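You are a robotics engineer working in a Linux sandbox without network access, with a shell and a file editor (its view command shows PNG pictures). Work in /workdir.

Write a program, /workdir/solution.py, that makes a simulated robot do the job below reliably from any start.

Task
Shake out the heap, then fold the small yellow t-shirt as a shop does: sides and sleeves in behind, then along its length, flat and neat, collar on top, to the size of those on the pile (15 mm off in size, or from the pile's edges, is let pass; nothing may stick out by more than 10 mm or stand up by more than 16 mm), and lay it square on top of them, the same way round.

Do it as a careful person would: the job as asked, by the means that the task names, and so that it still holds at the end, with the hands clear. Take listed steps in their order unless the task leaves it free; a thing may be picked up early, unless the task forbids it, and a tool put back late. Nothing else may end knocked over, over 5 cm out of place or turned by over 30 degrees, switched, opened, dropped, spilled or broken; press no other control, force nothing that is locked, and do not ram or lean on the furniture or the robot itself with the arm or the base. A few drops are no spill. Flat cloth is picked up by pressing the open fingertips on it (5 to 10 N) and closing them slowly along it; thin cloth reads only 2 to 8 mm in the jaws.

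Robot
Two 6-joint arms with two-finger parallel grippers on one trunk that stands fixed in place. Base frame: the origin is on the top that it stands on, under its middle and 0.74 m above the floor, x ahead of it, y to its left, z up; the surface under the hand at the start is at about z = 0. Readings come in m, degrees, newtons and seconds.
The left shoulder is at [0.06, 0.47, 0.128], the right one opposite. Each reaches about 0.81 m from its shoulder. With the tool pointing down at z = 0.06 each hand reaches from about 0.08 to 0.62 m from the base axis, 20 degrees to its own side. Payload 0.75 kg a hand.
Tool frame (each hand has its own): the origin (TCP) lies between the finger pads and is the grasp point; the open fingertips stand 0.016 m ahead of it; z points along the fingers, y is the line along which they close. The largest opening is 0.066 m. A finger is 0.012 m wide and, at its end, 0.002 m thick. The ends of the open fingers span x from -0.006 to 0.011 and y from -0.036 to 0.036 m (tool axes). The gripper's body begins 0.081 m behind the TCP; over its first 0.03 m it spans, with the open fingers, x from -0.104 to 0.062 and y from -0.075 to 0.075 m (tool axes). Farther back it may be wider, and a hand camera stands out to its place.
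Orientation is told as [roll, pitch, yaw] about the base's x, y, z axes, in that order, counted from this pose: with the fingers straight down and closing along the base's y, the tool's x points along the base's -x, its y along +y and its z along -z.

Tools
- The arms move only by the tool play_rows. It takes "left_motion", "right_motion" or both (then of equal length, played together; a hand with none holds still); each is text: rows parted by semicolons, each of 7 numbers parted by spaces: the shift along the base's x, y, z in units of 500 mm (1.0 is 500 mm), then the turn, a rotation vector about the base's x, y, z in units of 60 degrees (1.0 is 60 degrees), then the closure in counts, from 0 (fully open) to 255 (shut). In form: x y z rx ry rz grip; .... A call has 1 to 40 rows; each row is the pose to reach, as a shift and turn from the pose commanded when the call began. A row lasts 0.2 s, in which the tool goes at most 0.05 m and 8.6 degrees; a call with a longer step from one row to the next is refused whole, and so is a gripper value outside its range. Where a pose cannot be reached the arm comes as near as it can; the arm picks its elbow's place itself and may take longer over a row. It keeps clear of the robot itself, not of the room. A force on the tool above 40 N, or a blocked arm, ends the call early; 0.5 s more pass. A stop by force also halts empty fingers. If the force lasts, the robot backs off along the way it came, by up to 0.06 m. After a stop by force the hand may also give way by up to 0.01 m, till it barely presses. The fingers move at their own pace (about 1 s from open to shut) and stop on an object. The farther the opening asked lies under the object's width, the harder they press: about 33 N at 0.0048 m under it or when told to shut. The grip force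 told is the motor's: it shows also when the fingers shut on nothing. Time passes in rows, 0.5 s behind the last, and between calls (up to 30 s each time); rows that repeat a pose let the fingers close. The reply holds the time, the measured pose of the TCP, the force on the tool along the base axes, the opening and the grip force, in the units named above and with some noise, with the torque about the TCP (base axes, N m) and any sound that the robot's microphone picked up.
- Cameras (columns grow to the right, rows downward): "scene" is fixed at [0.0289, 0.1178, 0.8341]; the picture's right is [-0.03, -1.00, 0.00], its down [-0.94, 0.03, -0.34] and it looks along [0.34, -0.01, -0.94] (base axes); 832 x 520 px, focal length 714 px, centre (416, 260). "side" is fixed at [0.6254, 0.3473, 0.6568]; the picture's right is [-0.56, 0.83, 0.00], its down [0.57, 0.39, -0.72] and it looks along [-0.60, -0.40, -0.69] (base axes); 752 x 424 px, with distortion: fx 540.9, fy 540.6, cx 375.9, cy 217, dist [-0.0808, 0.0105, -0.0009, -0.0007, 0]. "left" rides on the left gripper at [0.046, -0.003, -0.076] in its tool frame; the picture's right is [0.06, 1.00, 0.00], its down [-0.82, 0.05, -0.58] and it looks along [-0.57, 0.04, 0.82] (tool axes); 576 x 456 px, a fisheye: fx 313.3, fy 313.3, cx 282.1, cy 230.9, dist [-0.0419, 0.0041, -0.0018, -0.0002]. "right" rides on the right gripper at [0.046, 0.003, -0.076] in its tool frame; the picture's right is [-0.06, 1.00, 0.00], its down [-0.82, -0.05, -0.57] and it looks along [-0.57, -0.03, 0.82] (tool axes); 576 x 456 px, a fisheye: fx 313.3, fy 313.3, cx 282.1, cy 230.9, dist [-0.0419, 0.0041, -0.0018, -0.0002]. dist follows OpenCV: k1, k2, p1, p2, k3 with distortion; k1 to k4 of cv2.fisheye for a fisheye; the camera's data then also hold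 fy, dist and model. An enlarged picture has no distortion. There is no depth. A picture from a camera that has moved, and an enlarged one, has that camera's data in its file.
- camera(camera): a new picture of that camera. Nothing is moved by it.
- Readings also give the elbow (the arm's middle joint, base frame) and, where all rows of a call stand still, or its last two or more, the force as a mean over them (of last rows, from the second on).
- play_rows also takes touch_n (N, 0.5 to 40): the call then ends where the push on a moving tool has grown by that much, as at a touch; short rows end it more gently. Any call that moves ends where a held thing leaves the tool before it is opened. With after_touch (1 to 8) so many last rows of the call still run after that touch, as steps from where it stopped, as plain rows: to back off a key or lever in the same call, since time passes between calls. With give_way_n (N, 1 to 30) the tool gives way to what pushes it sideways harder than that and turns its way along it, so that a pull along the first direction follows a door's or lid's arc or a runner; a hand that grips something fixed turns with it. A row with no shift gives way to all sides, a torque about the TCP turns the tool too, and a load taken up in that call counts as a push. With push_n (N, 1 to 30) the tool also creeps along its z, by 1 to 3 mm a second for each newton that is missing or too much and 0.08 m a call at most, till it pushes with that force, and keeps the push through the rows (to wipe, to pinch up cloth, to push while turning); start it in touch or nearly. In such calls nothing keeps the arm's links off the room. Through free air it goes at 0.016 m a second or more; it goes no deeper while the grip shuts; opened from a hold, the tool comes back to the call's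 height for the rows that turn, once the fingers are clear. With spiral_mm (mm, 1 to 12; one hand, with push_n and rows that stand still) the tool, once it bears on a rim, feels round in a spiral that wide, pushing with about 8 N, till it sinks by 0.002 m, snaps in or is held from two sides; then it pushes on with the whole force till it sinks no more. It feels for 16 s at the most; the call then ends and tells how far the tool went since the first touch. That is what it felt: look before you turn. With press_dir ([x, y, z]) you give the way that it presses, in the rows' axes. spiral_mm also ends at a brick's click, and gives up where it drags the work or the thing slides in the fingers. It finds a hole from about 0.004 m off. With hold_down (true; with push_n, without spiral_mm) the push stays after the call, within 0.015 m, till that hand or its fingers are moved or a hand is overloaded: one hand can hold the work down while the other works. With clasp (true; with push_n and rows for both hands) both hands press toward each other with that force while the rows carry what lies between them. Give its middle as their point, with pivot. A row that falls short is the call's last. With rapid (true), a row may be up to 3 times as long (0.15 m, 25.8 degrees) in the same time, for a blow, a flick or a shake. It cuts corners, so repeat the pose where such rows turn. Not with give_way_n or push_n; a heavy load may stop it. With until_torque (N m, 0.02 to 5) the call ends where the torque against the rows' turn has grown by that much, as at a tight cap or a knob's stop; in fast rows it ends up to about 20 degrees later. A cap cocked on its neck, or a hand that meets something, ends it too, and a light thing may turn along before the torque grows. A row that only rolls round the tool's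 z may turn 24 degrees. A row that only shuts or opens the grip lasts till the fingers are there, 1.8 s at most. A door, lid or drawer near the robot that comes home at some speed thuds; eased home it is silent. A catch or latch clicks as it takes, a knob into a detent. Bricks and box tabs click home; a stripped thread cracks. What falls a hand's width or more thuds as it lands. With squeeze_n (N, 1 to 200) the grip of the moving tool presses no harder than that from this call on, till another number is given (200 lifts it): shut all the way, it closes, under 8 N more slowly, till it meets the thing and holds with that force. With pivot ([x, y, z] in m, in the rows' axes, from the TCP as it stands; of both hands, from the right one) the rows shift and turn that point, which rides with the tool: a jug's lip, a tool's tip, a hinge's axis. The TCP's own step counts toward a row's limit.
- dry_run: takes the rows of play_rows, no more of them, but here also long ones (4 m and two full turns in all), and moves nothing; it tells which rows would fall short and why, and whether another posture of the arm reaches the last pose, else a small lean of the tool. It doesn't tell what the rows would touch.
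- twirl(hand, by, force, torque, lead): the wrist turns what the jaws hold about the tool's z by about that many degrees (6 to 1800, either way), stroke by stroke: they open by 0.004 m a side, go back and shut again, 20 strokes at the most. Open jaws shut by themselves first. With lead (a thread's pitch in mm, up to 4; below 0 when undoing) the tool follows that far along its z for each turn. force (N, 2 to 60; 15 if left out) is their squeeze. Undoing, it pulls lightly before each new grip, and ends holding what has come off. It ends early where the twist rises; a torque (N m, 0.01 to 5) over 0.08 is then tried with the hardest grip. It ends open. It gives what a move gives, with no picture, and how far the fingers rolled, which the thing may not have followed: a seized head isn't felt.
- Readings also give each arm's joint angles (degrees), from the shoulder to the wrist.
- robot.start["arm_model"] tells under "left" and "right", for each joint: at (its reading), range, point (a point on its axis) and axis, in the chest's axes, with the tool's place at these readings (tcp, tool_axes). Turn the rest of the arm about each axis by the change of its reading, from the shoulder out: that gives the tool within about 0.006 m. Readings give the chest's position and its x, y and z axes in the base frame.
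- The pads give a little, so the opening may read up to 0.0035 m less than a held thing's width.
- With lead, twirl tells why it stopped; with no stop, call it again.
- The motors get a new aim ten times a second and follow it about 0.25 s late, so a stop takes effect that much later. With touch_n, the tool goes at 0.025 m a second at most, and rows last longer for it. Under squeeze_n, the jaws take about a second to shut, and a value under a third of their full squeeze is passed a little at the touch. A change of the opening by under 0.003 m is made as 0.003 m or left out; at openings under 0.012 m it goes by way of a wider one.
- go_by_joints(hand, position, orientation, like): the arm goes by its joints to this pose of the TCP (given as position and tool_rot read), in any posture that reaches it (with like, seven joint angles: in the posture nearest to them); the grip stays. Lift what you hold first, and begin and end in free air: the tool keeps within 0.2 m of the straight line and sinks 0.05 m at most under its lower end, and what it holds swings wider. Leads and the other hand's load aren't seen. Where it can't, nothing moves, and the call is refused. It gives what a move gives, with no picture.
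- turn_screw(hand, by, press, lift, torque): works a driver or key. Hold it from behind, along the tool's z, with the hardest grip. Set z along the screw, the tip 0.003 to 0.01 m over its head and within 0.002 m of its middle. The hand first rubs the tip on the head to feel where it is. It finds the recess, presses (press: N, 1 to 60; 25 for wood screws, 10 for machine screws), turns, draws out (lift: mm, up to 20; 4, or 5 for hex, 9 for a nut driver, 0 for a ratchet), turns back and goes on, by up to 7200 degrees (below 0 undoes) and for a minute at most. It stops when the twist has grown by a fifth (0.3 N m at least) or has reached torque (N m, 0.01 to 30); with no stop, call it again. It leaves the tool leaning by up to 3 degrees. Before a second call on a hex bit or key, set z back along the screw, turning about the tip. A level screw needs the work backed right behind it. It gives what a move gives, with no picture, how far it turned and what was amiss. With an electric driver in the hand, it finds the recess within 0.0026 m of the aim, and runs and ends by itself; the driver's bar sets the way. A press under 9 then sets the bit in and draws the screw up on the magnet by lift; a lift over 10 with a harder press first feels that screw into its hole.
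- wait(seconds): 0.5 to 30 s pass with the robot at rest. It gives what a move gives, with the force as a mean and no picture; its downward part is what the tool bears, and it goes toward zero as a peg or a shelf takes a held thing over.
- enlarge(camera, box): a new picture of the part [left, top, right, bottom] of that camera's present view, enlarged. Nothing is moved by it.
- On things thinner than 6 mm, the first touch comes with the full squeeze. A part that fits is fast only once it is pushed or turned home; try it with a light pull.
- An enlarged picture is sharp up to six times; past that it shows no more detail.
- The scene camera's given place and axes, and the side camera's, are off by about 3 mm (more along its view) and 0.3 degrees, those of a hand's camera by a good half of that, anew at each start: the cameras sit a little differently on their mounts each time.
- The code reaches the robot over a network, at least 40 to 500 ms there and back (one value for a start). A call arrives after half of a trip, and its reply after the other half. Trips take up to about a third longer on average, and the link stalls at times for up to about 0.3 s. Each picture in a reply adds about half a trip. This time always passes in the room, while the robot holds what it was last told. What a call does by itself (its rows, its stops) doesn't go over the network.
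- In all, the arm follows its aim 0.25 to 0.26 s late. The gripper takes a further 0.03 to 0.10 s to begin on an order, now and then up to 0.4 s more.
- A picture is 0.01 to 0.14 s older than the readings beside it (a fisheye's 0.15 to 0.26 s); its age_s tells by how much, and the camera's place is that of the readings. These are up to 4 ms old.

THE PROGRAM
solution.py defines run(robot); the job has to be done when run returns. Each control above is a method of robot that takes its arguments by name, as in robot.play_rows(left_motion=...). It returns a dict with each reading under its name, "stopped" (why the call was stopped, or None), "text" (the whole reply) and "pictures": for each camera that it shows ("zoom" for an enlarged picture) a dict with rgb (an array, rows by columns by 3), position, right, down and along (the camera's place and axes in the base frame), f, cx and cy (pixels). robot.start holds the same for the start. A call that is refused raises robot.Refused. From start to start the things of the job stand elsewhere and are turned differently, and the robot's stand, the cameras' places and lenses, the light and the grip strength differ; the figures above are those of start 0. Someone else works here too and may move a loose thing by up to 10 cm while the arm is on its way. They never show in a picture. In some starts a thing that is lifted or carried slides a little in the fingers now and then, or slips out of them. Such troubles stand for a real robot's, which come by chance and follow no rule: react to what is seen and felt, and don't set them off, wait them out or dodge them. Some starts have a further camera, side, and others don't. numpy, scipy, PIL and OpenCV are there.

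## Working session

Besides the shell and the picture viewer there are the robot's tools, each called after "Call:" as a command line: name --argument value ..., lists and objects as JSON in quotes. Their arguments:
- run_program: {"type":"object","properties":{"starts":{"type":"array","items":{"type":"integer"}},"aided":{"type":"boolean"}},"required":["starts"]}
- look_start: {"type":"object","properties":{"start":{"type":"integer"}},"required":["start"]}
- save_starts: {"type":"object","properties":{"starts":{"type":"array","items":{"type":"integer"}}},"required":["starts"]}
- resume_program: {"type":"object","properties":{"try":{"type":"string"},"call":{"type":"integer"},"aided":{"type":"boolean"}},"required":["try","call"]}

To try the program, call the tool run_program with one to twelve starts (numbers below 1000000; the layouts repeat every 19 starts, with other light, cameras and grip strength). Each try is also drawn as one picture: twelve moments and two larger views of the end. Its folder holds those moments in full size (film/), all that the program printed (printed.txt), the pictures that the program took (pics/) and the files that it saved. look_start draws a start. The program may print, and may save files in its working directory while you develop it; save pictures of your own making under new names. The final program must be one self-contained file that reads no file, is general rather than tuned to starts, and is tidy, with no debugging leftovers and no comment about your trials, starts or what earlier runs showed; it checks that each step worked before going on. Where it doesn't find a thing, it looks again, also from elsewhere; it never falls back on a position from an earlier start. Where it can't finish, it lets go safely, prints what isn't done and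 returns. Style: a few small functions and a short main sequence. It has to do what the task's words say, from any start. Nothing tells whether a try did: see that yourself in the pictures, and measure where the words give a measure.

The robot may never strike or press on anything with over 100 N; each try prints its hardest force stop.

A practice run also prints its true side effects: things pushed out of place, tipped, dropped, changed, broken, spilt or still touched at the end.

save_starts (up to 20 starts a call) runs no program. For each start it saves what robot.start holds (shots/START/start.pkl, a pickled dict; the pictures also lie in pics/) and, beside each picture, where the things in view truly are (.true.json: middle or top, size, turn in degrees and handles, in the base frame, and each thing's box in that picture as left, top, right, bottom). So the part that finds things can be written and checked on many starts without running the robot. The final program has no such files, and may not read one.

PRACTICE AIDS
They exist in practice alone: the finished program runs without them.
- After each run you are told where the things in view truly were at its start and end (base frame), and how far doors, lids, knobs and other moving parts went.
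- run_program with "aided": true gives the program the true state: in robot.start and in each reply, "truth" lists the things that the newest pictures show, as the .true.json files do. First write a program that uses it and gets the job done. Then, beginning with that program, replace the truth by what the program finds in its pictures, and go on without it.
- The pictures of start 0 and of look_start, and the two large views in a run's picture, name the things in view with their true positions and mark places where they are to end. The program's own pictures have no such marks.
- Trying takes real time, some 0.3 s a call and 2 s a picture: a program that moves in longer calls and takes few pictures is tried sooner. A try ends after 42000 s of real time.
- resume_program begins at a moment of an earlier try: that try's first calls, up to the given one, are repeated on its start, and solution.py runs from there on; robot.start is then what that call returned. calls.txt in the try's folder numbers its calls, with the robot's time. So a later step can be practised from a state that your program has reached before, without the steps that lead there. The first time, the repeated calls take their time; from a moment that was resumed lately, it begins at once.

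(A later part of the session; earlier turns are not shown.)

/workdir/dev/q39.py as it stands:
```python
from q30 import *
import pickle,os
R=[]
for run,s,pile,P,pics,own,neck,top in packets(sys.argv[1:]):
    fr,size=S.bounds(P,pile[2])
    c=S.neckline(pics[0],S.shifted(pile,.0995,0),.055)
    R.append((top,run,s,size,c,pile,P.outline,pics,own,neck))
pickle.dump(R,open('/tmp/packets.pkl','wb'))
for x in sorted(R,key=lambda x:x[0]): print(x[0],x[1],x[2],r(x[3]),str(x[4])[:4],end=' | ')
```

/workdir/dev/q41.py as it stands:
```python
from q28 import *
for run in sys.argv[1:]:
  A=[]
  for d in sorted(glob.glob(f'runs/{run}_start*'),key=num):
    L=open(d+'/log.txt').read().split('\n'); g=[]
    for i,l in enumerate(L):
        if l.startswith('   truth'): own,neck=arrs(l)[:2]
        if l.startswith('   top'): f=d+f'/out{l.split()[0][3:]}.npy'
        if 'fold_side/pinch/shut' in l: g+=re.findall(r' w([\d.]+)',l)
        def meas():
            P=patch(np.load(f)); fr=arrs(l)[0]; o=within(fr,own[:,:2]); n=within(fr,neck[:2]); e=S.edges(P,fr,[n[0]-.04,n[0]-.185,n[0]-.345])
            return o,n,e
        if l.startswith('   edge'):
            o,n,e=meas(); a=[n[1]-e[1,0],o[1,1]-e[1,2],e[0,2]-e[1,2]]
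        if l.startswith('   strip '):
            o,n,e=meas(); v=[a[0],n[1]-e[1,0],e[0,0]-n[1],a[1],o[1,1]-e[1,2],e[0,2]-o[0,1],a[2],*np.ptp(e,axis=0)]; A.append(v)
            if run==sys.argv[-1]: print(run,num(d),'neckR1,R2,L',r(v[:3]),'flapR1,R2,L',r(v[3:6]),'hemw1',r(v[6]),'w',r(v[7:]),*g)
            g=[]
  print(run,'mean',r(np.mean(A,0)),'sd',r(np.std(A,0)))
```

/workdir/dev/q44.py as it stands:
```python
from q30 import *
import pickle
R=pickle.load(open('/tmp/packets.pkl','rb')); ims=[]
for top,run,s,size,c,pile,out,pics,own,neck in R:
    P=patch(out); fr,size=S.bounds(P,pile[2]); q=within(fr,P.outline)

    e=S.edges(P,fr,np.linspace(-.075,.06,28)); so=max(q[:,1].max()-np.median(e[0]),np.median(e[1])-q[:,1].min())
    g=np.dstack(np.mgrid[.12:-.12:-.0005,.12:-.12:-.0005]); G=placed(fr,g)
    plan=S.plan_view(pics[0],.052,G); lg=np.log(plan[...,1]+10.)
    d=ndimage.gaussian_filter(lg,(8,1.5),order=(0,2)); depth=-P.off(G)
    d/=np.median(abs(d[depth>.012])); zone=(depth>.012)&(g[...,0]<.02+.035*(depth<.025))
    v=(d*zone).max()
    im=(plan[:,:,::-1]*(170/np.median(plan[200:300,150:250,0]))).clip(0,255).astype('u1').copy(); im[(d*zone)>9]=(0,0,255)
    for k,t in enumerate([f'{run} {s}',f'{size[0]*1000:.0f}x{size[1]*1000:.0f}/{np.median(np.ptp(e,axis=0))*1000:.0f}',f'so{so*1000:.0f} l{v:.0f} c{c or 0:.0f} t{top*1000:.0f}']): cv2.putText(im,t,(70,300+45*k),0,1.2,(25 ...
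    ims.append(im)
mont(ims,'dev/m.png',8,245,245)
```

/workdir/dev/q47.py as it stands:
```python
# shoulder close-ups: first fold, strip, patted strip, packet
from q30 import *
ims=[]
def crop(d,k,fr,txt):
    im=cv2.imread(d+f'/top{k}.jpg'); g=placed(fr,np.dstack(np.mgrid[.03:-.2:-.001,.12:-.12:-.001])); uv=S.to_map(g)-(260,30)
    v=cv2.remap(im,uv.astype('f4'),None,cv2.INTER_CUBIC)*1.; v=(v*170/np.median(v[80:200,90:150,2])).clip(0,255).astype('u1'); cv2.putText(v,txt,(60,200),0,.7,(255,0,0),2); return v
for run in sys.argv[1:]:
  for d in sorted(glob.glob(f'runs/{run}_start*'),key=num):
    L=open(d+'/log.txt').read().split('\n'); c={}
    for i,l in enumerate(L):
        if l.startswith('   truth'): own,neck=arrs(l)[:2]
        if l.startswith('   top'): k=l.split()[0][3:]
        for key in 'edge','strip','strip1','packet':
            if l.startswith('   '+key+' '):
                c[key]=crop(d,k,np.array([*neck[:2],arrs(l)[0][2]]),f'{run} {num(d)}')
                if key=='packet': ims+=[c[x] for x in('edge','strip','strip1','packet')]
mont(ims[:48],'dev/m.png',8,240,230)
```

Call:
run_program --starts '[1983,2106,3829,3929,3987,5701,5835,5969,6506,6782,6640,2084]' --aided true

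```text
start 1983: the program ran to its end; ended at 289 s after 130 calls; force stops 0; side effects: prop pile was pushed out of place; picture: runs/035_start1983/film.png
truly, at the start (base frame, m): small yellow t-shirt middle [0.337, 0.096, 0.023], its own corners (two of the hem, then the upper outer ends) [[0.302, 0.012, 0.002], [0.391, 0.035, 0.015], [0.441, 0.091, 0.01], [0.234, 0.125, 0.001]], the middle of its top edge [0.426, 0.164, 0.013], 24% lying open; lens fluid bottle middle [0.345, -0.217, 0.037], turned -90.0 degrees; white dropper nozzle middle [0.275, -0.217, 0.014], turned 90.0 degrees; blue dropper cap middle [0.21, -0.217, 0.01], turned 90.0 degrees; folded green t-shirt middle [0.415, 0.385, 0.03], turned -104.0 degrees; folded orange t-shirt middle [0.42, 0.389, 0.01], turned -106.0 degrees; green tray middle [0.515, -0.31, 0.011], turned -90.0 degrees
truly, at the end (base frame, m): small yellow t-shirt middle [0.285, 0.192, 0.053], its own corners (two of the hem, then the upper outer ends) [[0.389, 0.192, 0.045], [0.363, 0.166, 0.055], [0.354, 0.184, 0.051], [0.328, 0.18, 0.064]], the middle of its top edge [0.371, 0.154, 0.045], 27% lying open; blue dropper cap middle [0.21, -0.217, 0.01], turned 90.0 degrees; white dropper nozzle middle [0.275, -0.217, 0.014], turned 90.0 degrees; lens fluid bottle middle [0.345, -0.217, 0.037], turned -90.0 degrees; red cloth middle [0.301, -0.399, 0.017], its own corners [[0.217, -0.335, 0.01], [0.269, -0.381, 0.001], [0.283, -0.527, 0.001], [0.404, -0.385, 0.001]], 29% lying open; folded green t-shirt middle [0.295, 0.192, 0.03], turned -106.0 degrees; folded orange t-shirt middle [0.299, 0.195, 0.01], turned -108.0 degrees; green tray middle [0.515, -0.31, 0.011], turned -90.0 degrees

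start 2106: the program ran to its end; ended at 296 s after 129 calls; force stops 0; side effects: prop pile was pushed out of place; picture: runs/035_start2106/film.png
truly, at the start (base frame, m): small yellow t-shirt middle [0.346, 0.108, 0.025], its own corners (two of the hem, then the upper outer ends) [[0.316, 0.096, 0.001], [0.286, 0.022, 0.002], [0.274, 0.07, 0.005], [0.394, 0.145, 0.008]], the middle of its top edge [0.237, 0.109, 0.002], 25% lying open; lens fluid bottle middle [0.345, -0.217, 0.037], turned -90.0 degrees; white dropper nozzle middle [0.275, -0.217, 0.014], turned 90.0 degrees; blue dropper cap middle [0.21, -0.217, 0.01], turned 90.0 degrees; green tray middle [0.515, -0.31, 0.011], turned -90.0 degrees; folded green t-shirt middle [0.434, 0.465, 0.03], turned -114.0 degrees; red cloth middle [0.301, -0.399, 0.017], its own corners [[0.217, -0.335, 0.01], [0.269, -0.381, 0.001], [0.283, -0.527, 0.001], [0.403, -0.385, 0.001]], 29% lying open; folded orange t-shirt middle [0.437, 0.467, 0.01], turned -117.0 degrees
truly, at the end (base frame, m): small yellow t-shirt middle [0.289, 0.173, 0.048], its own corners (two of the hem, then the upper outer ends) [[0.401, 0.214, 0.047], [0.328, 0.057, 0.003], [0.346, 0.11, 0.046], [0.326, 0.153, 0.046]], the middle of its top edge [0.385, 0.162, 0.046], 33% lying open; blue dropper cap middle [0.21, -0.217, 0.01], turned 90.0 degrees; white dropper nozzle middle [0.275, -0.217, 0.014], turned 90.0 degrees; red cloth middle [0.301, -0.399, 0.017], its own corners [[0.217, -0.335, 0.01], [0.269, -0.381, 0.001], [0.283, -0.527, 0.001], [0.403, -0.385, 0.001]], 29% lying open; lens fluid bottle middle [0.345, -0.217, 0.037], turned -90.0 degrees; folded green t-shirt middle [0.295, 0.18, 0.03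], turned -106.0 degrees; folded orange t-shirt middle [0.299, 0.183, 0.01], turned -109.0 degrees; green tray middle [0.515, -0.31, 0.011], turned -90.0 degrees

start 3829: the program ran to its end; ended at 268 s after 119 calls; force stops 0; side effects: prop pile was pushed out of place; picture: runs/035_start3829/film.png
truly, at the start (base frame, m): small yellow t-shirt middle [0.345, 0.106, 0.023], its own corners (two of the hem, then the upper outer ends) [[0.421, 0.056, 0.002], [0.414, 0.148, 0.015], [0.369, 0.206, 0.01], [0.296, 0.01, 0.001]], the middle of its top edge [0.294, 0.205, 0.013], 24% lying open; lens fluid bottle middle [0.345, -0.217, 0.037], turned -90.0 degrees; white dropper nozzle middle [0.275, -0.217, 0.014], turned 90.0 degrees; blue dropper cap middle [0.21, -0.217, 0.01], turned 90.0 degrees; folded green t-shirt middle [0.396, 0.43, 0.03], turned -60.0 degrees; folded orange t-shirt middle [0.397, 0.437, 0.01], turned -62.0 degrees; green tray middle [0.515, -0.31, 0.011], turned -90.0 degrees; red cloth middle [0.301, -0.399, 0.017], its own corners [[0.217, -0.335, 0.01], [0.269, -0.381, 0.001], [0.283, -0.527, 0.001], [0.404, -0.385, 0.001]], 29% lying open
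truly, at the end (base frame, m): small yellow t-shirt middle [0.283, 0.162, 0.053], its own corners (two of the hem, then the upper outer ends) [[0.373, 0.145, 0.046], [0.349, 0.086, 0.047], [0.338, 0.16, 0.054], [0.338, 0.15, 0.058]], the middle of its top edge [0.379, 0.138, 0.044], 29% lying open; blue dropper cap middle [0.21, -0.217, 0.01], turned 90.0 degrees; white dropper nozzle middle [0.275, -0.217, 0.014], turned 90.0 degrees; red cloth middle [0.301, -0.399, 0.017], its own corners [[0.217, -0.335, 0.01], [0.269, -0.381, 0.001], [0.283, -0.527, 0.001], [0.404, -0.385, 0.001]], 29% lying open; lens fluid bottle middle [0.345, -0.217, 0.037], turned -90.0 degrees; folded green t-shirt middle [0.291, 0.167, 0.03], turned -101.0 degrees; folded orange t-shirt middle [0.296, 0.171, 0.01], turned -103.0 degrees; green tray middle [0.515, -0.31, 0.011], turned -90.0 degrees; nylon glide ring middle [0.12, -0.645, 0.006], turned 90.0 degrees

start 3929: the program ran to its end; ended at 371 s after 146 calls; force stops 0; side effects: prop pile was pushed out of place; picture: runs/035_start3929/film.png
truly, at the start (base frame, m): small yellow t-shirt middle [0.338, 0.114, 0.023], its own corners (two of the hem, then the upper outer ends) [[0.414, 0.165, 0.002], [0.327, 0.194, 0.014], [0.255, 0.176, 0.01], [0.407, 0.032, 0.001]], the middle of its top edge [0.227, 0.106, 0.013], 24% lying open; lens fluid bottle middle [0.345, -0.217, 0.037], turned -90.0 degrees; white dropper nozzle middle [0.275, -0.217, 0.014], turned 90.0 degrees; folded green t-shirt middle [0.385, 0.462, 0.03], turned -105.0 degrees; blue dropper cap middle [0.21, -0.217, 0.01], turned 90.0 degrees; folded orange t-shirt middle [0.389, 0.466, 0.01], turned -107.0 degrees;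 green tray middle [0.515, -0.31, 0.011], turned -90.0 degrees; red cloth middle [0.301, -0.399, 0.017], its own corners [[0.217, -0.335, 0.01], [0.269, -0.381, 0.001], [0.283, -0.527, 0.001], [0.404, -0.385, 0.001]], 29% lying open
truly, at the end (base frame, m): small yellow t-shirt middle [0.305, 0.168, 0.05], its own corners (two of the hem, then the upper outer ends) [[0.402, 0.192, 0.049], [0.36, 0.053, 0.022], [0.367, 0.067, 0.043], [0.342, 0.139, 0.046]], the middle of its top edge [0.402, 0.175, 0.066], 31% lying open; blue dropper cap middle [0.21, -0.217, 0.01], turned 90.0 degrees; white dropper nozzle middle [0.275, -0.217, 0.014], turned 90.0 degrees; red cloth middle [0.301, -0.399, 0.017], its own corners [[0.217, -0.335, 0.01], [0.269, -0.381, 0.001], [0.283, -0.527, 0.001], [0.404, -0.385, 0.001]], 29% lying open; lens fluid bottle middle [0.344, -0.218, 0.037], turned -89.0 degrees; folded green t-shirt middle [0.303, 0.17, 0.03], turned -104.0 degrees; folded orange t-shirt middle [0.307, 0.174, 0.01], turned -107.0 degrees; green tray middle [0.515, -0.31, 0.011], turned -90.0 degrees

start 3987: the program ran to its end; ended at 266 s after 119 calls; force stops 0; side effects: prop pile was pushed out of place; picture: runs/035_start3987/film.png
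truly, at the start (base frame, m): small yellow t-shirt middle [0.346, 0.108, 0.025], its own corners (two of the hem, then the upper outer ends) [[0.316, 0.096, 0.001], [0.286, 0.022, 0.002], [0.274, 0.07, 0.005], [0.394, 0.146, 0.008]], the middle of its top edge [0.237, 0.109, 0.002], 25% lying open; lens fluid bottle middle [0.345, -0.217, 0.037], turned -90.0 degrees; white dropper nozzle middle [0.275, -0.217, 0.014], turned 90.0 degrees; blue dropper cap middle [0.21, -0.217, 0.01], turned 90.0 degrees; folded green t-shirt middle [0.434, 0.466, 0.03], turned -114.0 degrees; folded orange t-shirt middle [0.437, 0.467, 0.01], turned -117.0 degrees; green tray middle [0.515, -0.31, 0.011], turned -90.0 degrees; red cloth middle [0.301, -0.399, 0.017], its own corners [[0.217, -0.335, 0.01], [0.269, -0.381, 0.001], [0.283, -0.527, 0.001], [0.404, -0.385, 0.001]], 29% lying open
truly, at the end (base frame, m): small yellow t-shirt middle [0.283, 0.17, 0.05], its own corners (two of the hem, then the upper outer ends) [[0.413, 0.222, 0.048], [0.342, 0.07, 0.048], [0.336, 0.163, 0.046], [0.325, 0.149, 0.051]], the middle of its top edge [0.371, 0.139, 0.048], 31% lying open; blue dropper cap middle [0.21, -0.217, 0.01], turned 90.0 degrees; white dropper nozzle middle [0.275, -0.217, 0.014], turned 90.0 degrees; red cloth middle [0.301, -0.399, 0.017], its own corners [[0.217, -0.335, 0.01], [0.269, -0.381, 0.001], [0.283, -0.527, 0.001], [0.404, -0.385, 0.001]], 29% lying open; lens fluid bottle middle [0.345, -0.217, 0.037], turned -90.0 degrees; folded green t-shirt middle [0.288, 0.176, 0.03], turned -105.0 degrees; folded orange t-shirt middle [0.292, 0.18, 0.01], turned -107.0 degrees; green tray middle [0.515, -0.31, 0.011], turned -90.0 degrees

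start 5701: the program ran to its end; ended at 287 s after 130 calls; force stops 0; side effects: prop pile was pushed out of place; picture: runs/035_start5701/film.png
truly, at the start (base frame, m): small yellow t-shirt middle [0.339, 0.095, 0.025], its own corners (two of the hem, then the upper outer ends) [[0.325, 0.123, 0.001], [0.249, 0.149, 0.002], [0.296, 0.164, 0.005], [0.379, 0.049, 0.008]], the middle of its top edge [0.332, 0.203, 0.002], 25% lying open; lens fluid bottle middle [0.345, -0.217, 0.037], turned -90.0 degrees; folded green t-shirt middle [0.355, 0.475, 0.03], turned -114.0 degrees; white dropper nozzle middle [0.275, -0.217, 0.014], turned 90.0 degrees; blue dropper cap middle [0.21, -0.217, 0.01], turned 90.0 degrees; folded orange t-shirt middle [0.358, 0.477, 0.01], turned -116.0 degrees; green tray middle [0.515, -0.31, 0.011], turned -90.0 degrees; red cloth middle [0.301, -0.399, 0.017], its own corners [[0.217, -0.335, 0.01], [0.269, -0.381, 0.001], [0.283, -0.527, 0.001], [0.404, -0.385, 0.001]], 29% lying open
truly, at the end (base frame, m): small yellow t-shirt middle [0.301, 0.187, 0.051], its own corners (two of the hem, then the upper outer ends) [[0.411, 0.231, 0.053], [0.376, 0.111, 0.049], [0.356, 0.196, 0.048], [0.348, 0.172, 0.052]], the middle of its top edge [0.391, 0.162, 0.048], 30% lying open; blue dropper cap middle [0.21, -0.217, 0.01], turned 90.0 degrees; white dropper nozzle middle [0.275, -0.217, 0.014], turned 90.0 degrees; red cloth middle [0.301, -0.399, 0.017], its own corners [[0.217, -0.335, 0.01], [0.269, -0.381, 0.001], [0.283, -0.527, 0.001], [0.404, -0.385, 0.001]], 29% lying open; lens fluid bottle middle [0.345, -0.217, 0.037], turned -90.0 degrees; folded green t-shirt middle [0.303, 0.193,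 0.03], turned -108.0 degrees; folded orange t-shirt middle [0.307, 0.196, 0.01], turned -111.0 degrees; green tray middle [0.515, -0.31, 0.011], turned -90.0 degrees

start 5835: the program ran to its end; ended at 267 s after 119 calls; force stops 0; side effects: prop pile was pushed out of place; picture: runs/035_start5835/film.png
truly, at the start (base frame, m): small yellow t-shirt middle [0.345, 0.106, 0.023], its own corners (two of the hem, then the upper outer ends) [[0.421, 0.055, 0.002], [0.414, 0.147, 0.014], [0.37, 0.206, 0.01], [0.296, 0.01, 0.001]], the middle of its top edge [0.294, 0.205, 0.013], 24% lying open; lens fluid bottle middle [0.345, -0.217, 0.037], turned -90.0 degrees; white dropper nozzle middle [0.275, -0.217, 0.014], turned 90.0 degrees; blue dropper cap middle [0.21, -0.217, 0.01], turned 90.0 degrees; folded green t-shirt middle [0.373, 0.451, 0.03], turned -103.0 degrees; folded orange t-shirt middle [0.377, 0.454, 0.01], turned -105.0 degrees; green tray middle [0.515, -0.31, 0.011], turned -90.0 degrees; red cloth middle [0.301, -0.399, 0.017], its own corners [[0.217, -0.335, 0.01], [0.269, -0.381, 0.001], [0.283, -0.527, 0.001], [0.403, -0.385, 0.001]], 29% lying open
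truly, at the end (base frame, m): small yellow t-shirt middle [0.293, 0.162, 0.051], its own corners (two of the hem, then the upper outer ends) [[0.387, 0.172, 0.052], [0.354, 0.052, 0.027], [0.349, 0.089, 0.047], [0.315, 0.105, 0.053]], the middle of its top edge [0.397, 0.17, 0.054], 31% lying open; blue dropper cap middle [0.21, -0.217, 0.01], turned 90.0 degrees; white dropper nozzle middle [0.275, -0.217, 0.014], turned 90.0 degrees; red cloth middle [0.301, -0.399, 0.017], its own corners [[0.217, -0.335, 0.01], [0.269, -0.381, 0.001], [0.283, -0.527, 0.001], [0.403, -0.385, 0.001]], 29% lying open; lens fluid bottle middle [0.344, -0.218, 0.037], turned -89.0 degrees; folded green t-shirt middle [0.298, 0.162, 0.03], turned -104.0 degrees; folded orange t-shirt middle [0.302, 0.166, 0.01], turned -106.0 degrees; green tray middle [0.515, -0.31, 0.011], turned -90.0 degrees

start 5969: the program ran to its end; ended at 333 s after 130 calls; force stops 0; side effects: prop pile was pushed out of place; picture: runs/035_start5969/film.png
truly, at the start (base frame, m): small yellow t-shirt middle [0.335, 0.115, 0.023], its own corners (two of the hem, then the upper outer ends) [[0.392, 0.186, 0.002], [0.3, 0.187, 0.015], [0.238, 0.148, 0.01], [0.426, 0.058, 0.001]], the middle of its top edge [0.232, 0.073, 0.013], 24% lying open; lens fluid bottle middle [0.345, -0.217, 0.037], turned -90.0 degrees; white dropper nozzle middle [0.275, -0.217, 0.014], turned 90.0 degrees; blue dropper cap middle [0.21, -0.217, 0.01], turned 90.0 degrees; folded green t-shirt middle [0.324, 0.409, 0.03], turned -105.0 degrees; folded orange t-shirt middle [0.328, 0.412, 0.01], turned -108.0 degrees; green tray middle [0.515, -0.31, 0.011], turned -90.0 degrees; red cloth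 middle [0.301, -0.399, 0.017], its own corners [[0.217, -0.335, 0.01], [0.269, -0.381, 0.001], [0.283, -0.527, 0.001], [0.403, -0.385, 0.001]], 29% lying open
truly, at the end (base frame, m): small yellow t-shirt middle [0.292, 0.191, 0.051], its own corners (two of the hem, then the upper outer ends) [[0.399, 0.236, 0.055], [0.366, 0.122, 0.045], [0.33, 0.213, 0.048], [0.352, 0.171, 0.047]], the middle of its top edge [0.383, 0.158, 0.042], 30% lying open; blue dropper cap middle [0.21, -0.217, 0.01], turned 90.0 degrees; white dropper nozzle middle [0.275, -0.217, 0.014], turned 90.0 degrees; red cloth middle [0.301, -0.399, 0.017], its own corners [[0.217, -0.335, 0.01], [0.269, -0.381, 0.001], [0.283, -0.527, 0.001], [0.403, -0.385, 0.001]], 29% lying open; lens fluid bottle middle [0.345, -0.217, 0.037], turned -90.0 degrees; folded green t-shirt middle [0.296, 0.191, 0.03], turned -104.0 degrees; folded orange t-shirt middle [0.3, 0.195, 0.01], turned -107.0 degrees; green tray middle [0.515, -0.31, 0.011], turned -90.0 degrees

start 6506: the program ran to its end; ended at 252 s after 126 calls; force stops 0; side effects: prop pile was pushed out of place; picture: runs/035_start6506/film.png
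truly, at the start (base frame, m): small yellow t-shirt middle [0.33, 0.115, 0.025], its own corners (two of the hem, then the upper outer ends) [[0.347, 0.089, 0.001], [0.426, 0.074, 0.002], [0.382, 0.052, 0.005], [0.283, 0.154, 0.008]], the middle of its top edge [0.352, 0.009, 0.002], 25% lying open; folded green t-shirt middle [0.417, 0.479, 0.03], turned -89.0 degrees; lens fluid bottle middle [0.345, -0.217, 0.037], turned -90.0 degrees; white dropper nozzle middle [0.275, -0.217, 0.014], turned 90.0 degrees; folded orange t-shirt middle [0.423, 0.485, 0.01], turned -92.0 degrees; blue dropper cap middle [0.21, -0.217, 0.01], turned 90.0 degrees
truly, at the end (base frame, m): small yellow t-shirt middle [0.292, 0.195, 0.051], its own corners (two of the hem, then the upper outer ends) [[0.425, 0.26, 0.04], [0.379, 0.157, 0.058], [0.367, 0.212, 0.046], [0.304, 0.149, 0.054]], the middle of its top edge [0.371, 0.158, 0.059], 27% lying open; blue dropper cap middle [0.21, -0.217, 0.01], turned 90.0 degrees; white dropper nozzle middle [0.275, -0.217, 0.014], turned 90.0 degrees; lens fluid bottle middle [0.345, -0.217, 0.037], turned -90.0 degrees; red cloth middle [0.301, -0.399, 0.017], its own corners [[0.217, -0.335, 0.01], [0.269, -0.381, 0.001], [0.283, -0.527, 0.001], [0.403, -0.385, 0.001]], 29% lying open; folded green t-shirt middle [0.302, 0.195, 0.03], turned -104.0 degrees; folded orange t-shirt middle [0.306, 0.198, 0.01], turned -107.0 degrees; green tray middle [0.515, -0.31, 0.011], turned -90.0 degrees

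start 6782: the program ran to its end; ended at 201 s after 72 calls; force stops 0; side effects: none; picture: runs/035_start6782/film.png
truly, at the start (base frame, m): small yellow t-shirt middle [0.342, 0.096, 0.025], its own corners (two of the hem, then the upper outer ends) [[0.32, 0.119, 0.001], [0.24, 0.121, 0.002], [0.28, 0.15, 0.005], [0.394, 0.065, 0.008]], the middle of its top edge [0.303, 0.197, 0.002], 25% lying open; folded green t-shirt middle [0.339, 0.39, 0.03], turned -105.0 degrees; lens fluid bottle middle [0.345, -0.217, 0.037], turned -90.0 degrees; folded orange t-shirt middle [0.343, 0.393, 0.01], turned -107.0 degrees; white dropper nozzle middle [0.275, -0.217, 0.014], turned 90.0 degrees; blue dropper cap middle [0.21, -0.217, 0.01], turned 90.0 degrees; green tray middle [0.515, -0.31, 0.011], turned -90.0 degrees; red cloth middle [0.301, -0.399, 0.017], its own corners [[0.217, -0.335, 0.01], [0.269, -0.381, 0.001], [0.283, -0.527, 0.001], [0.403, -0.385, 0.001]], 29% lying open
truly, at the end (base frame, m): small yellow t-shirt middle [0.468, 0.034, 0.013], its own corners (two of the hem, then the upper outer ends) [[0.475, 0.136, 0.008], [0.497, 0.176, 0.013], [0.399, -0.012, 0.028], [0.323, -0.006, 0.007]], the middle of its top edge [0.486, -0.099, 0.011], 41% lying open; folded green t-shirt middle [0.339, 0.39, 0.03], turned -105.0 degrees; blue dropper cap middle [0.21, -0.217, 0.01], turned 90.0 degrees; folded orange t-shirt middle [0.343, 0.393, 0.01], turned -107.0 degrees; white dropper nozzle middle [0.275, -0.217, 0.014], turned 90.0 degrees; lens fluid bottle middle [0.345, -0.217, 0.037], turned -90.0 degrees; red cloth middle [0.301, -0.399, 0.017], its own corners [[0.217, -0.335, 0.01], [0.269, -0.381, 0.001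], [0.283, -0.527, 0.001], [0.403, -0.385, 0.001]], 29% lying open; green tray middle [0.515, -0.31, 0.011], turned -90.0 degrees

start 6640: the program ran to its end; ended at 256 s after 130 calls; force stops 0; side effects: prop pile was pushed out of place; picture: runs/035_start6640/film.png
truly, at the start (base frame, m): small yellow t-shirt middle [0.341, 0.098, 0.023], its own corners (two of the hem, then the upper outer ends) [[0.347, 0.007, 0.002], [0.416, 0.067, 0.014], [0.436, 0.138, 0.01], [0.236, 0.079, 0.001]], the middle of its top edge [0.391, 0.198, 0.013], 24% lying open; lens fluid bottle middle [0.345, -0.217, 0.037], turned -90.0 degrees; white dropper nozzle middle [0.275, -0.217, 0.014], turned 90.0 degrees; blue dropper cap middle [0.21, -0.217, 0.01], turned 90.0 degrees; folded green t-shirt middle [0.323, 0.438, 0.03], turned -79.0 degrees; folded orange t-shirt middle [0.327, 0.448, 0.01], turned -81.0 degrees; green tray middle [0.515, -0.31, 0.011], turned -90.0 degrees; red cloth middle [0.301, -0.399, 0.017], its own corners [[0.217, -0.335, 0.01], [0.269, -0.381, 0.001], [0.283, -0.527, 0.001], [0.403, -0.385, 0.001]], 29% lying open
truly, at the end (base frame, m): small yellow t-shirt middle [0.288, 0.178, 0.052], its own corners (two of the hem, then the upper outer ends) [[0.395, 0.199, 0.056], [0.371, 0.131, 0.048], [0.345, 0.15, 0.05], [0.326, 0.148, 0.06]], the middle of its top edge [0.379, 0.162, 0.048], 27% lying open; blue dropper cap middle [0.21, -0.217, 0.01], turned 90.0 degrees; white dropper nozzle middle [0.275, -0.217, 0.014], turned 90.0 degrees; red cloth middle [0.301, -0.399, 0.017], its own corners [[0.217, -0.335, 0.01], [0.269, -0.381, 0.001], [0.283, -0.527, 0.001], [0.403, -0.385, 0.001]], 29% lying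 open; lens fluid bottle middle [0.345, -0.217, 0.037], turned -90.0 degrees; folded green t-shirt middle [0.293, 0.184, 0.03], turned -103.0 degrees; folded orange t-shirt middle [0.297, 0.187, 0.01], turned -106.0 degrees; green tray middle [0.515, -0.31, 0.011], turned -90.0 degrees

start 2084: the program ran to its end; ended at 316 s after 138 calls; force stops 0; side effects: prop pile was pushed out of place; picture: runs/035_start2084/film.png
truly, at the start (base frame, m): small yellow t-shirt middle [0.325, 0.111, 0.025], its own corners (two of the hem, then the upper outer ends) [[0.354, 0.097, 0.001], [0.43, 0.124, 0.002], [0.402, 0.083, 0.005], [0.266, 0.122, 0.008]], the middle of its top edge [0.397, 0.03, 0.002], 25% lying open; folded green t-shirt middle [0.416, 0.441, 0.03], turned -122.0 degrees; folded orange t-shirt middle [0.417, 0.446, 0.01], turned -124.0 degrees; lens fluid bottle middle [0.345, -0.217, 0.037], turned -90.0 degrees; white dropper nozzle middle [0.275, -0.217, 0.014], turned 90.0 degrees; blue dropper cap middle [0.21, -0.217, 0.01], turned 90.0 degrees; red cloth middle [0.301, -0.399, 0.017], its own corners [[0.217, -0.335, 0.01], [0.269, -0.381, 0.001], [0.283, -0.527, 0.001], [0.403, -0.385, 0.001]], 29% lying open; green tray middle [0.515, -0.31, 0.011], turned -90.0 degrees
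truly, at the end (base frame, m): small yellow t-shirt middle [0.288, 0.178, 0.051], its own corners (two of the hem, then the upper outer ends) [[0.396, 0.198, 0.051], [0.357, 0.09, 0.054], [0.357, 0.157, 0.047], [0.324, 0.14, 0.05]], the middle of its top edge [0.385, 0.179, 0.049], 30% lying open; blue dropper cap middle [0.21, -0.217, 0.01], turned 90.0 degrees; white dropper nozzle middle [0.275, -0.217, 0.014], turned 90.0 degrees; red cloth middle [0.301, -0.399, 0.017], its own corners [[0.217, -0.335, 0.01], [0.269, -0.381, 0.001], [0.283, -0.527, 0.001], [0.403, -0.385, 0.001]], 29% lying open; lens fluid bottle middle [0.345, -0.217, 0.037], turned -90.0 degrees; folded green t-shirt middle [0.292, 0.18, 0.03], turned -106.0 degrees; folded orange t-shirt middle [0.295, 0.183, 0.01], turned -108.0 degrees; green tray middle [0.515, -0.31, 0.011], turned -90.0 degrees
```

```bash
cd /workdir; python3 dev/q41.py 034 035; grep -h -E "STRIP FAILED|CHECK FAILED|^   check|lopsided|sighted|misplaced" runs/035_start*/log.txt | cut -c1-110 | head -0; for d in runs/035_start*; do echo $d $(grep -E "FAILED|^   check|lopsided" $d/log.txt | cut -c1-90); done; python3 dev/q47.py 035; cp dev/m.png dev/m1.png; python3 dev/q39.py 035 >/dev/null; python3 dev/q44.py
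```

```text
034 mean [83,84,71,68,64,60,209,155,158,151] sd [6,10,9,8,12,12,9,7,9,8]
035 1983 neckR1,R2,L [69,67,85] flapR1,R2,L [72,87,48] hemw1 210 w [152,146,139] 6.1 2.2 3.4 4.4
035 2084 neckR1,R2,L [81,91,70] flapR1,R2,L [84,59,42] hemw1 198 w [161,159,163] 5.0 4.2 6.2 5.3
035 2106 neckR1,R2,L [86,95,74] flapR1,R2,L [67,50,45] hemw1 205 w [169,173,178] 7.6 5.4 5.0 2.9
035 3829 neckR1,R2,L [64,91,76] flapR1,R2,L [59,54,66] hemw1 221 w [167,164,159] 4.9 4.3 3.5 2.0
035 3929 neckR1,R2,L [84,114,63] flapR1,R2,L [78,35,65] hemw1 219 w [176,170,159] 6.1 3.8 3.4 2.3
035 3987 neckR1,R2,L [88,95,72] flapR1,R2,L [81,66,42] hemw1 189 w [167,173,165] 4.8 4.2 5.7 6.1
035 5701 neckR1,R2,L [77,73,86] flapR1,R2,L [81,52,36] hemw1 186 w [159,164,166] 4.5 4.5 5.4 3.3
035 5835 neckR1,R2,L [83,112,68] flapR1,R2,L [57,34,71] hemw1 217 w [180,171,153] 5.8 3.2 4.4 5.3
035 5969 neckR1,R2,L [73,76,84] flapR1,R2,L [73,67,53] hemw1 196 w [159,160,153] 5.1 3.4 5.8 7.1
035 6506 neckR1,R2,L [84,74,74] flapR1,R2,L [87,95,34] hemw1 197 w [148,147,141] 5.1 3.1 3.1 5.1
035 6640 neckR1,R2,L [69,62,90] flapR1,R2,L [68,58,57] hemw1 209 w [152,148,152] 3.4 3.1 3.6 7.5
035 mean [78,86,76,73,60,51,204,163,162,157] sd [8,17,8,9,18,12,11,10,10,11]
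runs/035_start1983 lopsided 0.004 4.0 76.0 check [0.007,0.006] [[-0.001,0.004],[0.01,0.002]] [0.007,0.009] -1.446
runs/035_start2084 lopsided 0.012 4.0 76.0 check [0.008,0.024] [[0.007,0.016],[0.002,0.008]] [0.007,0.013] 3.158 CHECK FAILED the folded shirt does not match the pile
runs/035_start2106 lopsided 0.016 4.0 76.0 STRIP FAILED the sides are not folded in evenly check [0.008,0.062] [[0.002,0.02],[0.003,0.042]] [0.013,0.009] -2.445 CHECK FAILED the folded shirt does not match the pile
runs/035_start3829 lopsided 0.01 4.0 76.0 check [0.007,0.021] [[0.003,0.012],[0.008,0.009]] [0.005,0.008] -3.495 CHECK FAILED the folded shirt does not match the pile
runs/035_start3929 lopsided 0.02 4.0 76.0 STRIP FAILED the sides are not folded in evenly check [0.017,0.044] [[0.009,0.01],[0.001,0.033]] [0.016,0.02] -7.312 CHECK FAILED the folded shirt does not match the pile
runs/035_start3987 lopsided 0.008 4.0 76.0 STRIP FAILED the sides are not folded in evenly check [0.005,0.037] [[0.006,0.013],[0.005,0.025]] [0.01,0.014] -2.464 CHECK FAILED the folded shirt does not match the pile
runs/035_start5701 lopsided -0.004 4.0 76.0 check [0.004,0.03] [[0.009,0.015],[-0.001,0.014]] [0.008,0.011] 4.135 CHECK FAILED the folded shirt does not match the pile
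runs/035_start5835 lopsided 0.02 4.0 76.0 STRIP FAILED the sides are not folded in evenly check [0.014,0.043] [[0.004,0.013],[0.005,0.03]] [0.014,0.02] -5.554 CHECK FAILED the folded shirt does not match the pile
runs/035_start5969 lopsided 0.004 4.0 76.0 check [0.007,0.026] [[0.004,0.017],[0.0,0.01]] [0.013,0.011] 2.616 CHECK FAILED the folded shirt does not match the pile
runs/035_start6506 lopsided 0.016 4.0 76.0 check [0.007,0.01] [[0.0,0.005],[0.012,0.004]] [0.017,0.012] -1.938 CHECK FAILED the folded shirt does not match the pile
runs/035_start6640 lopsided -0.012 4.0 76.0 check [0.007,0.01] [[0.007,0.003],[-0.0,0.007]] [0.007,0.006] 0.358
runs/035_start6782
```

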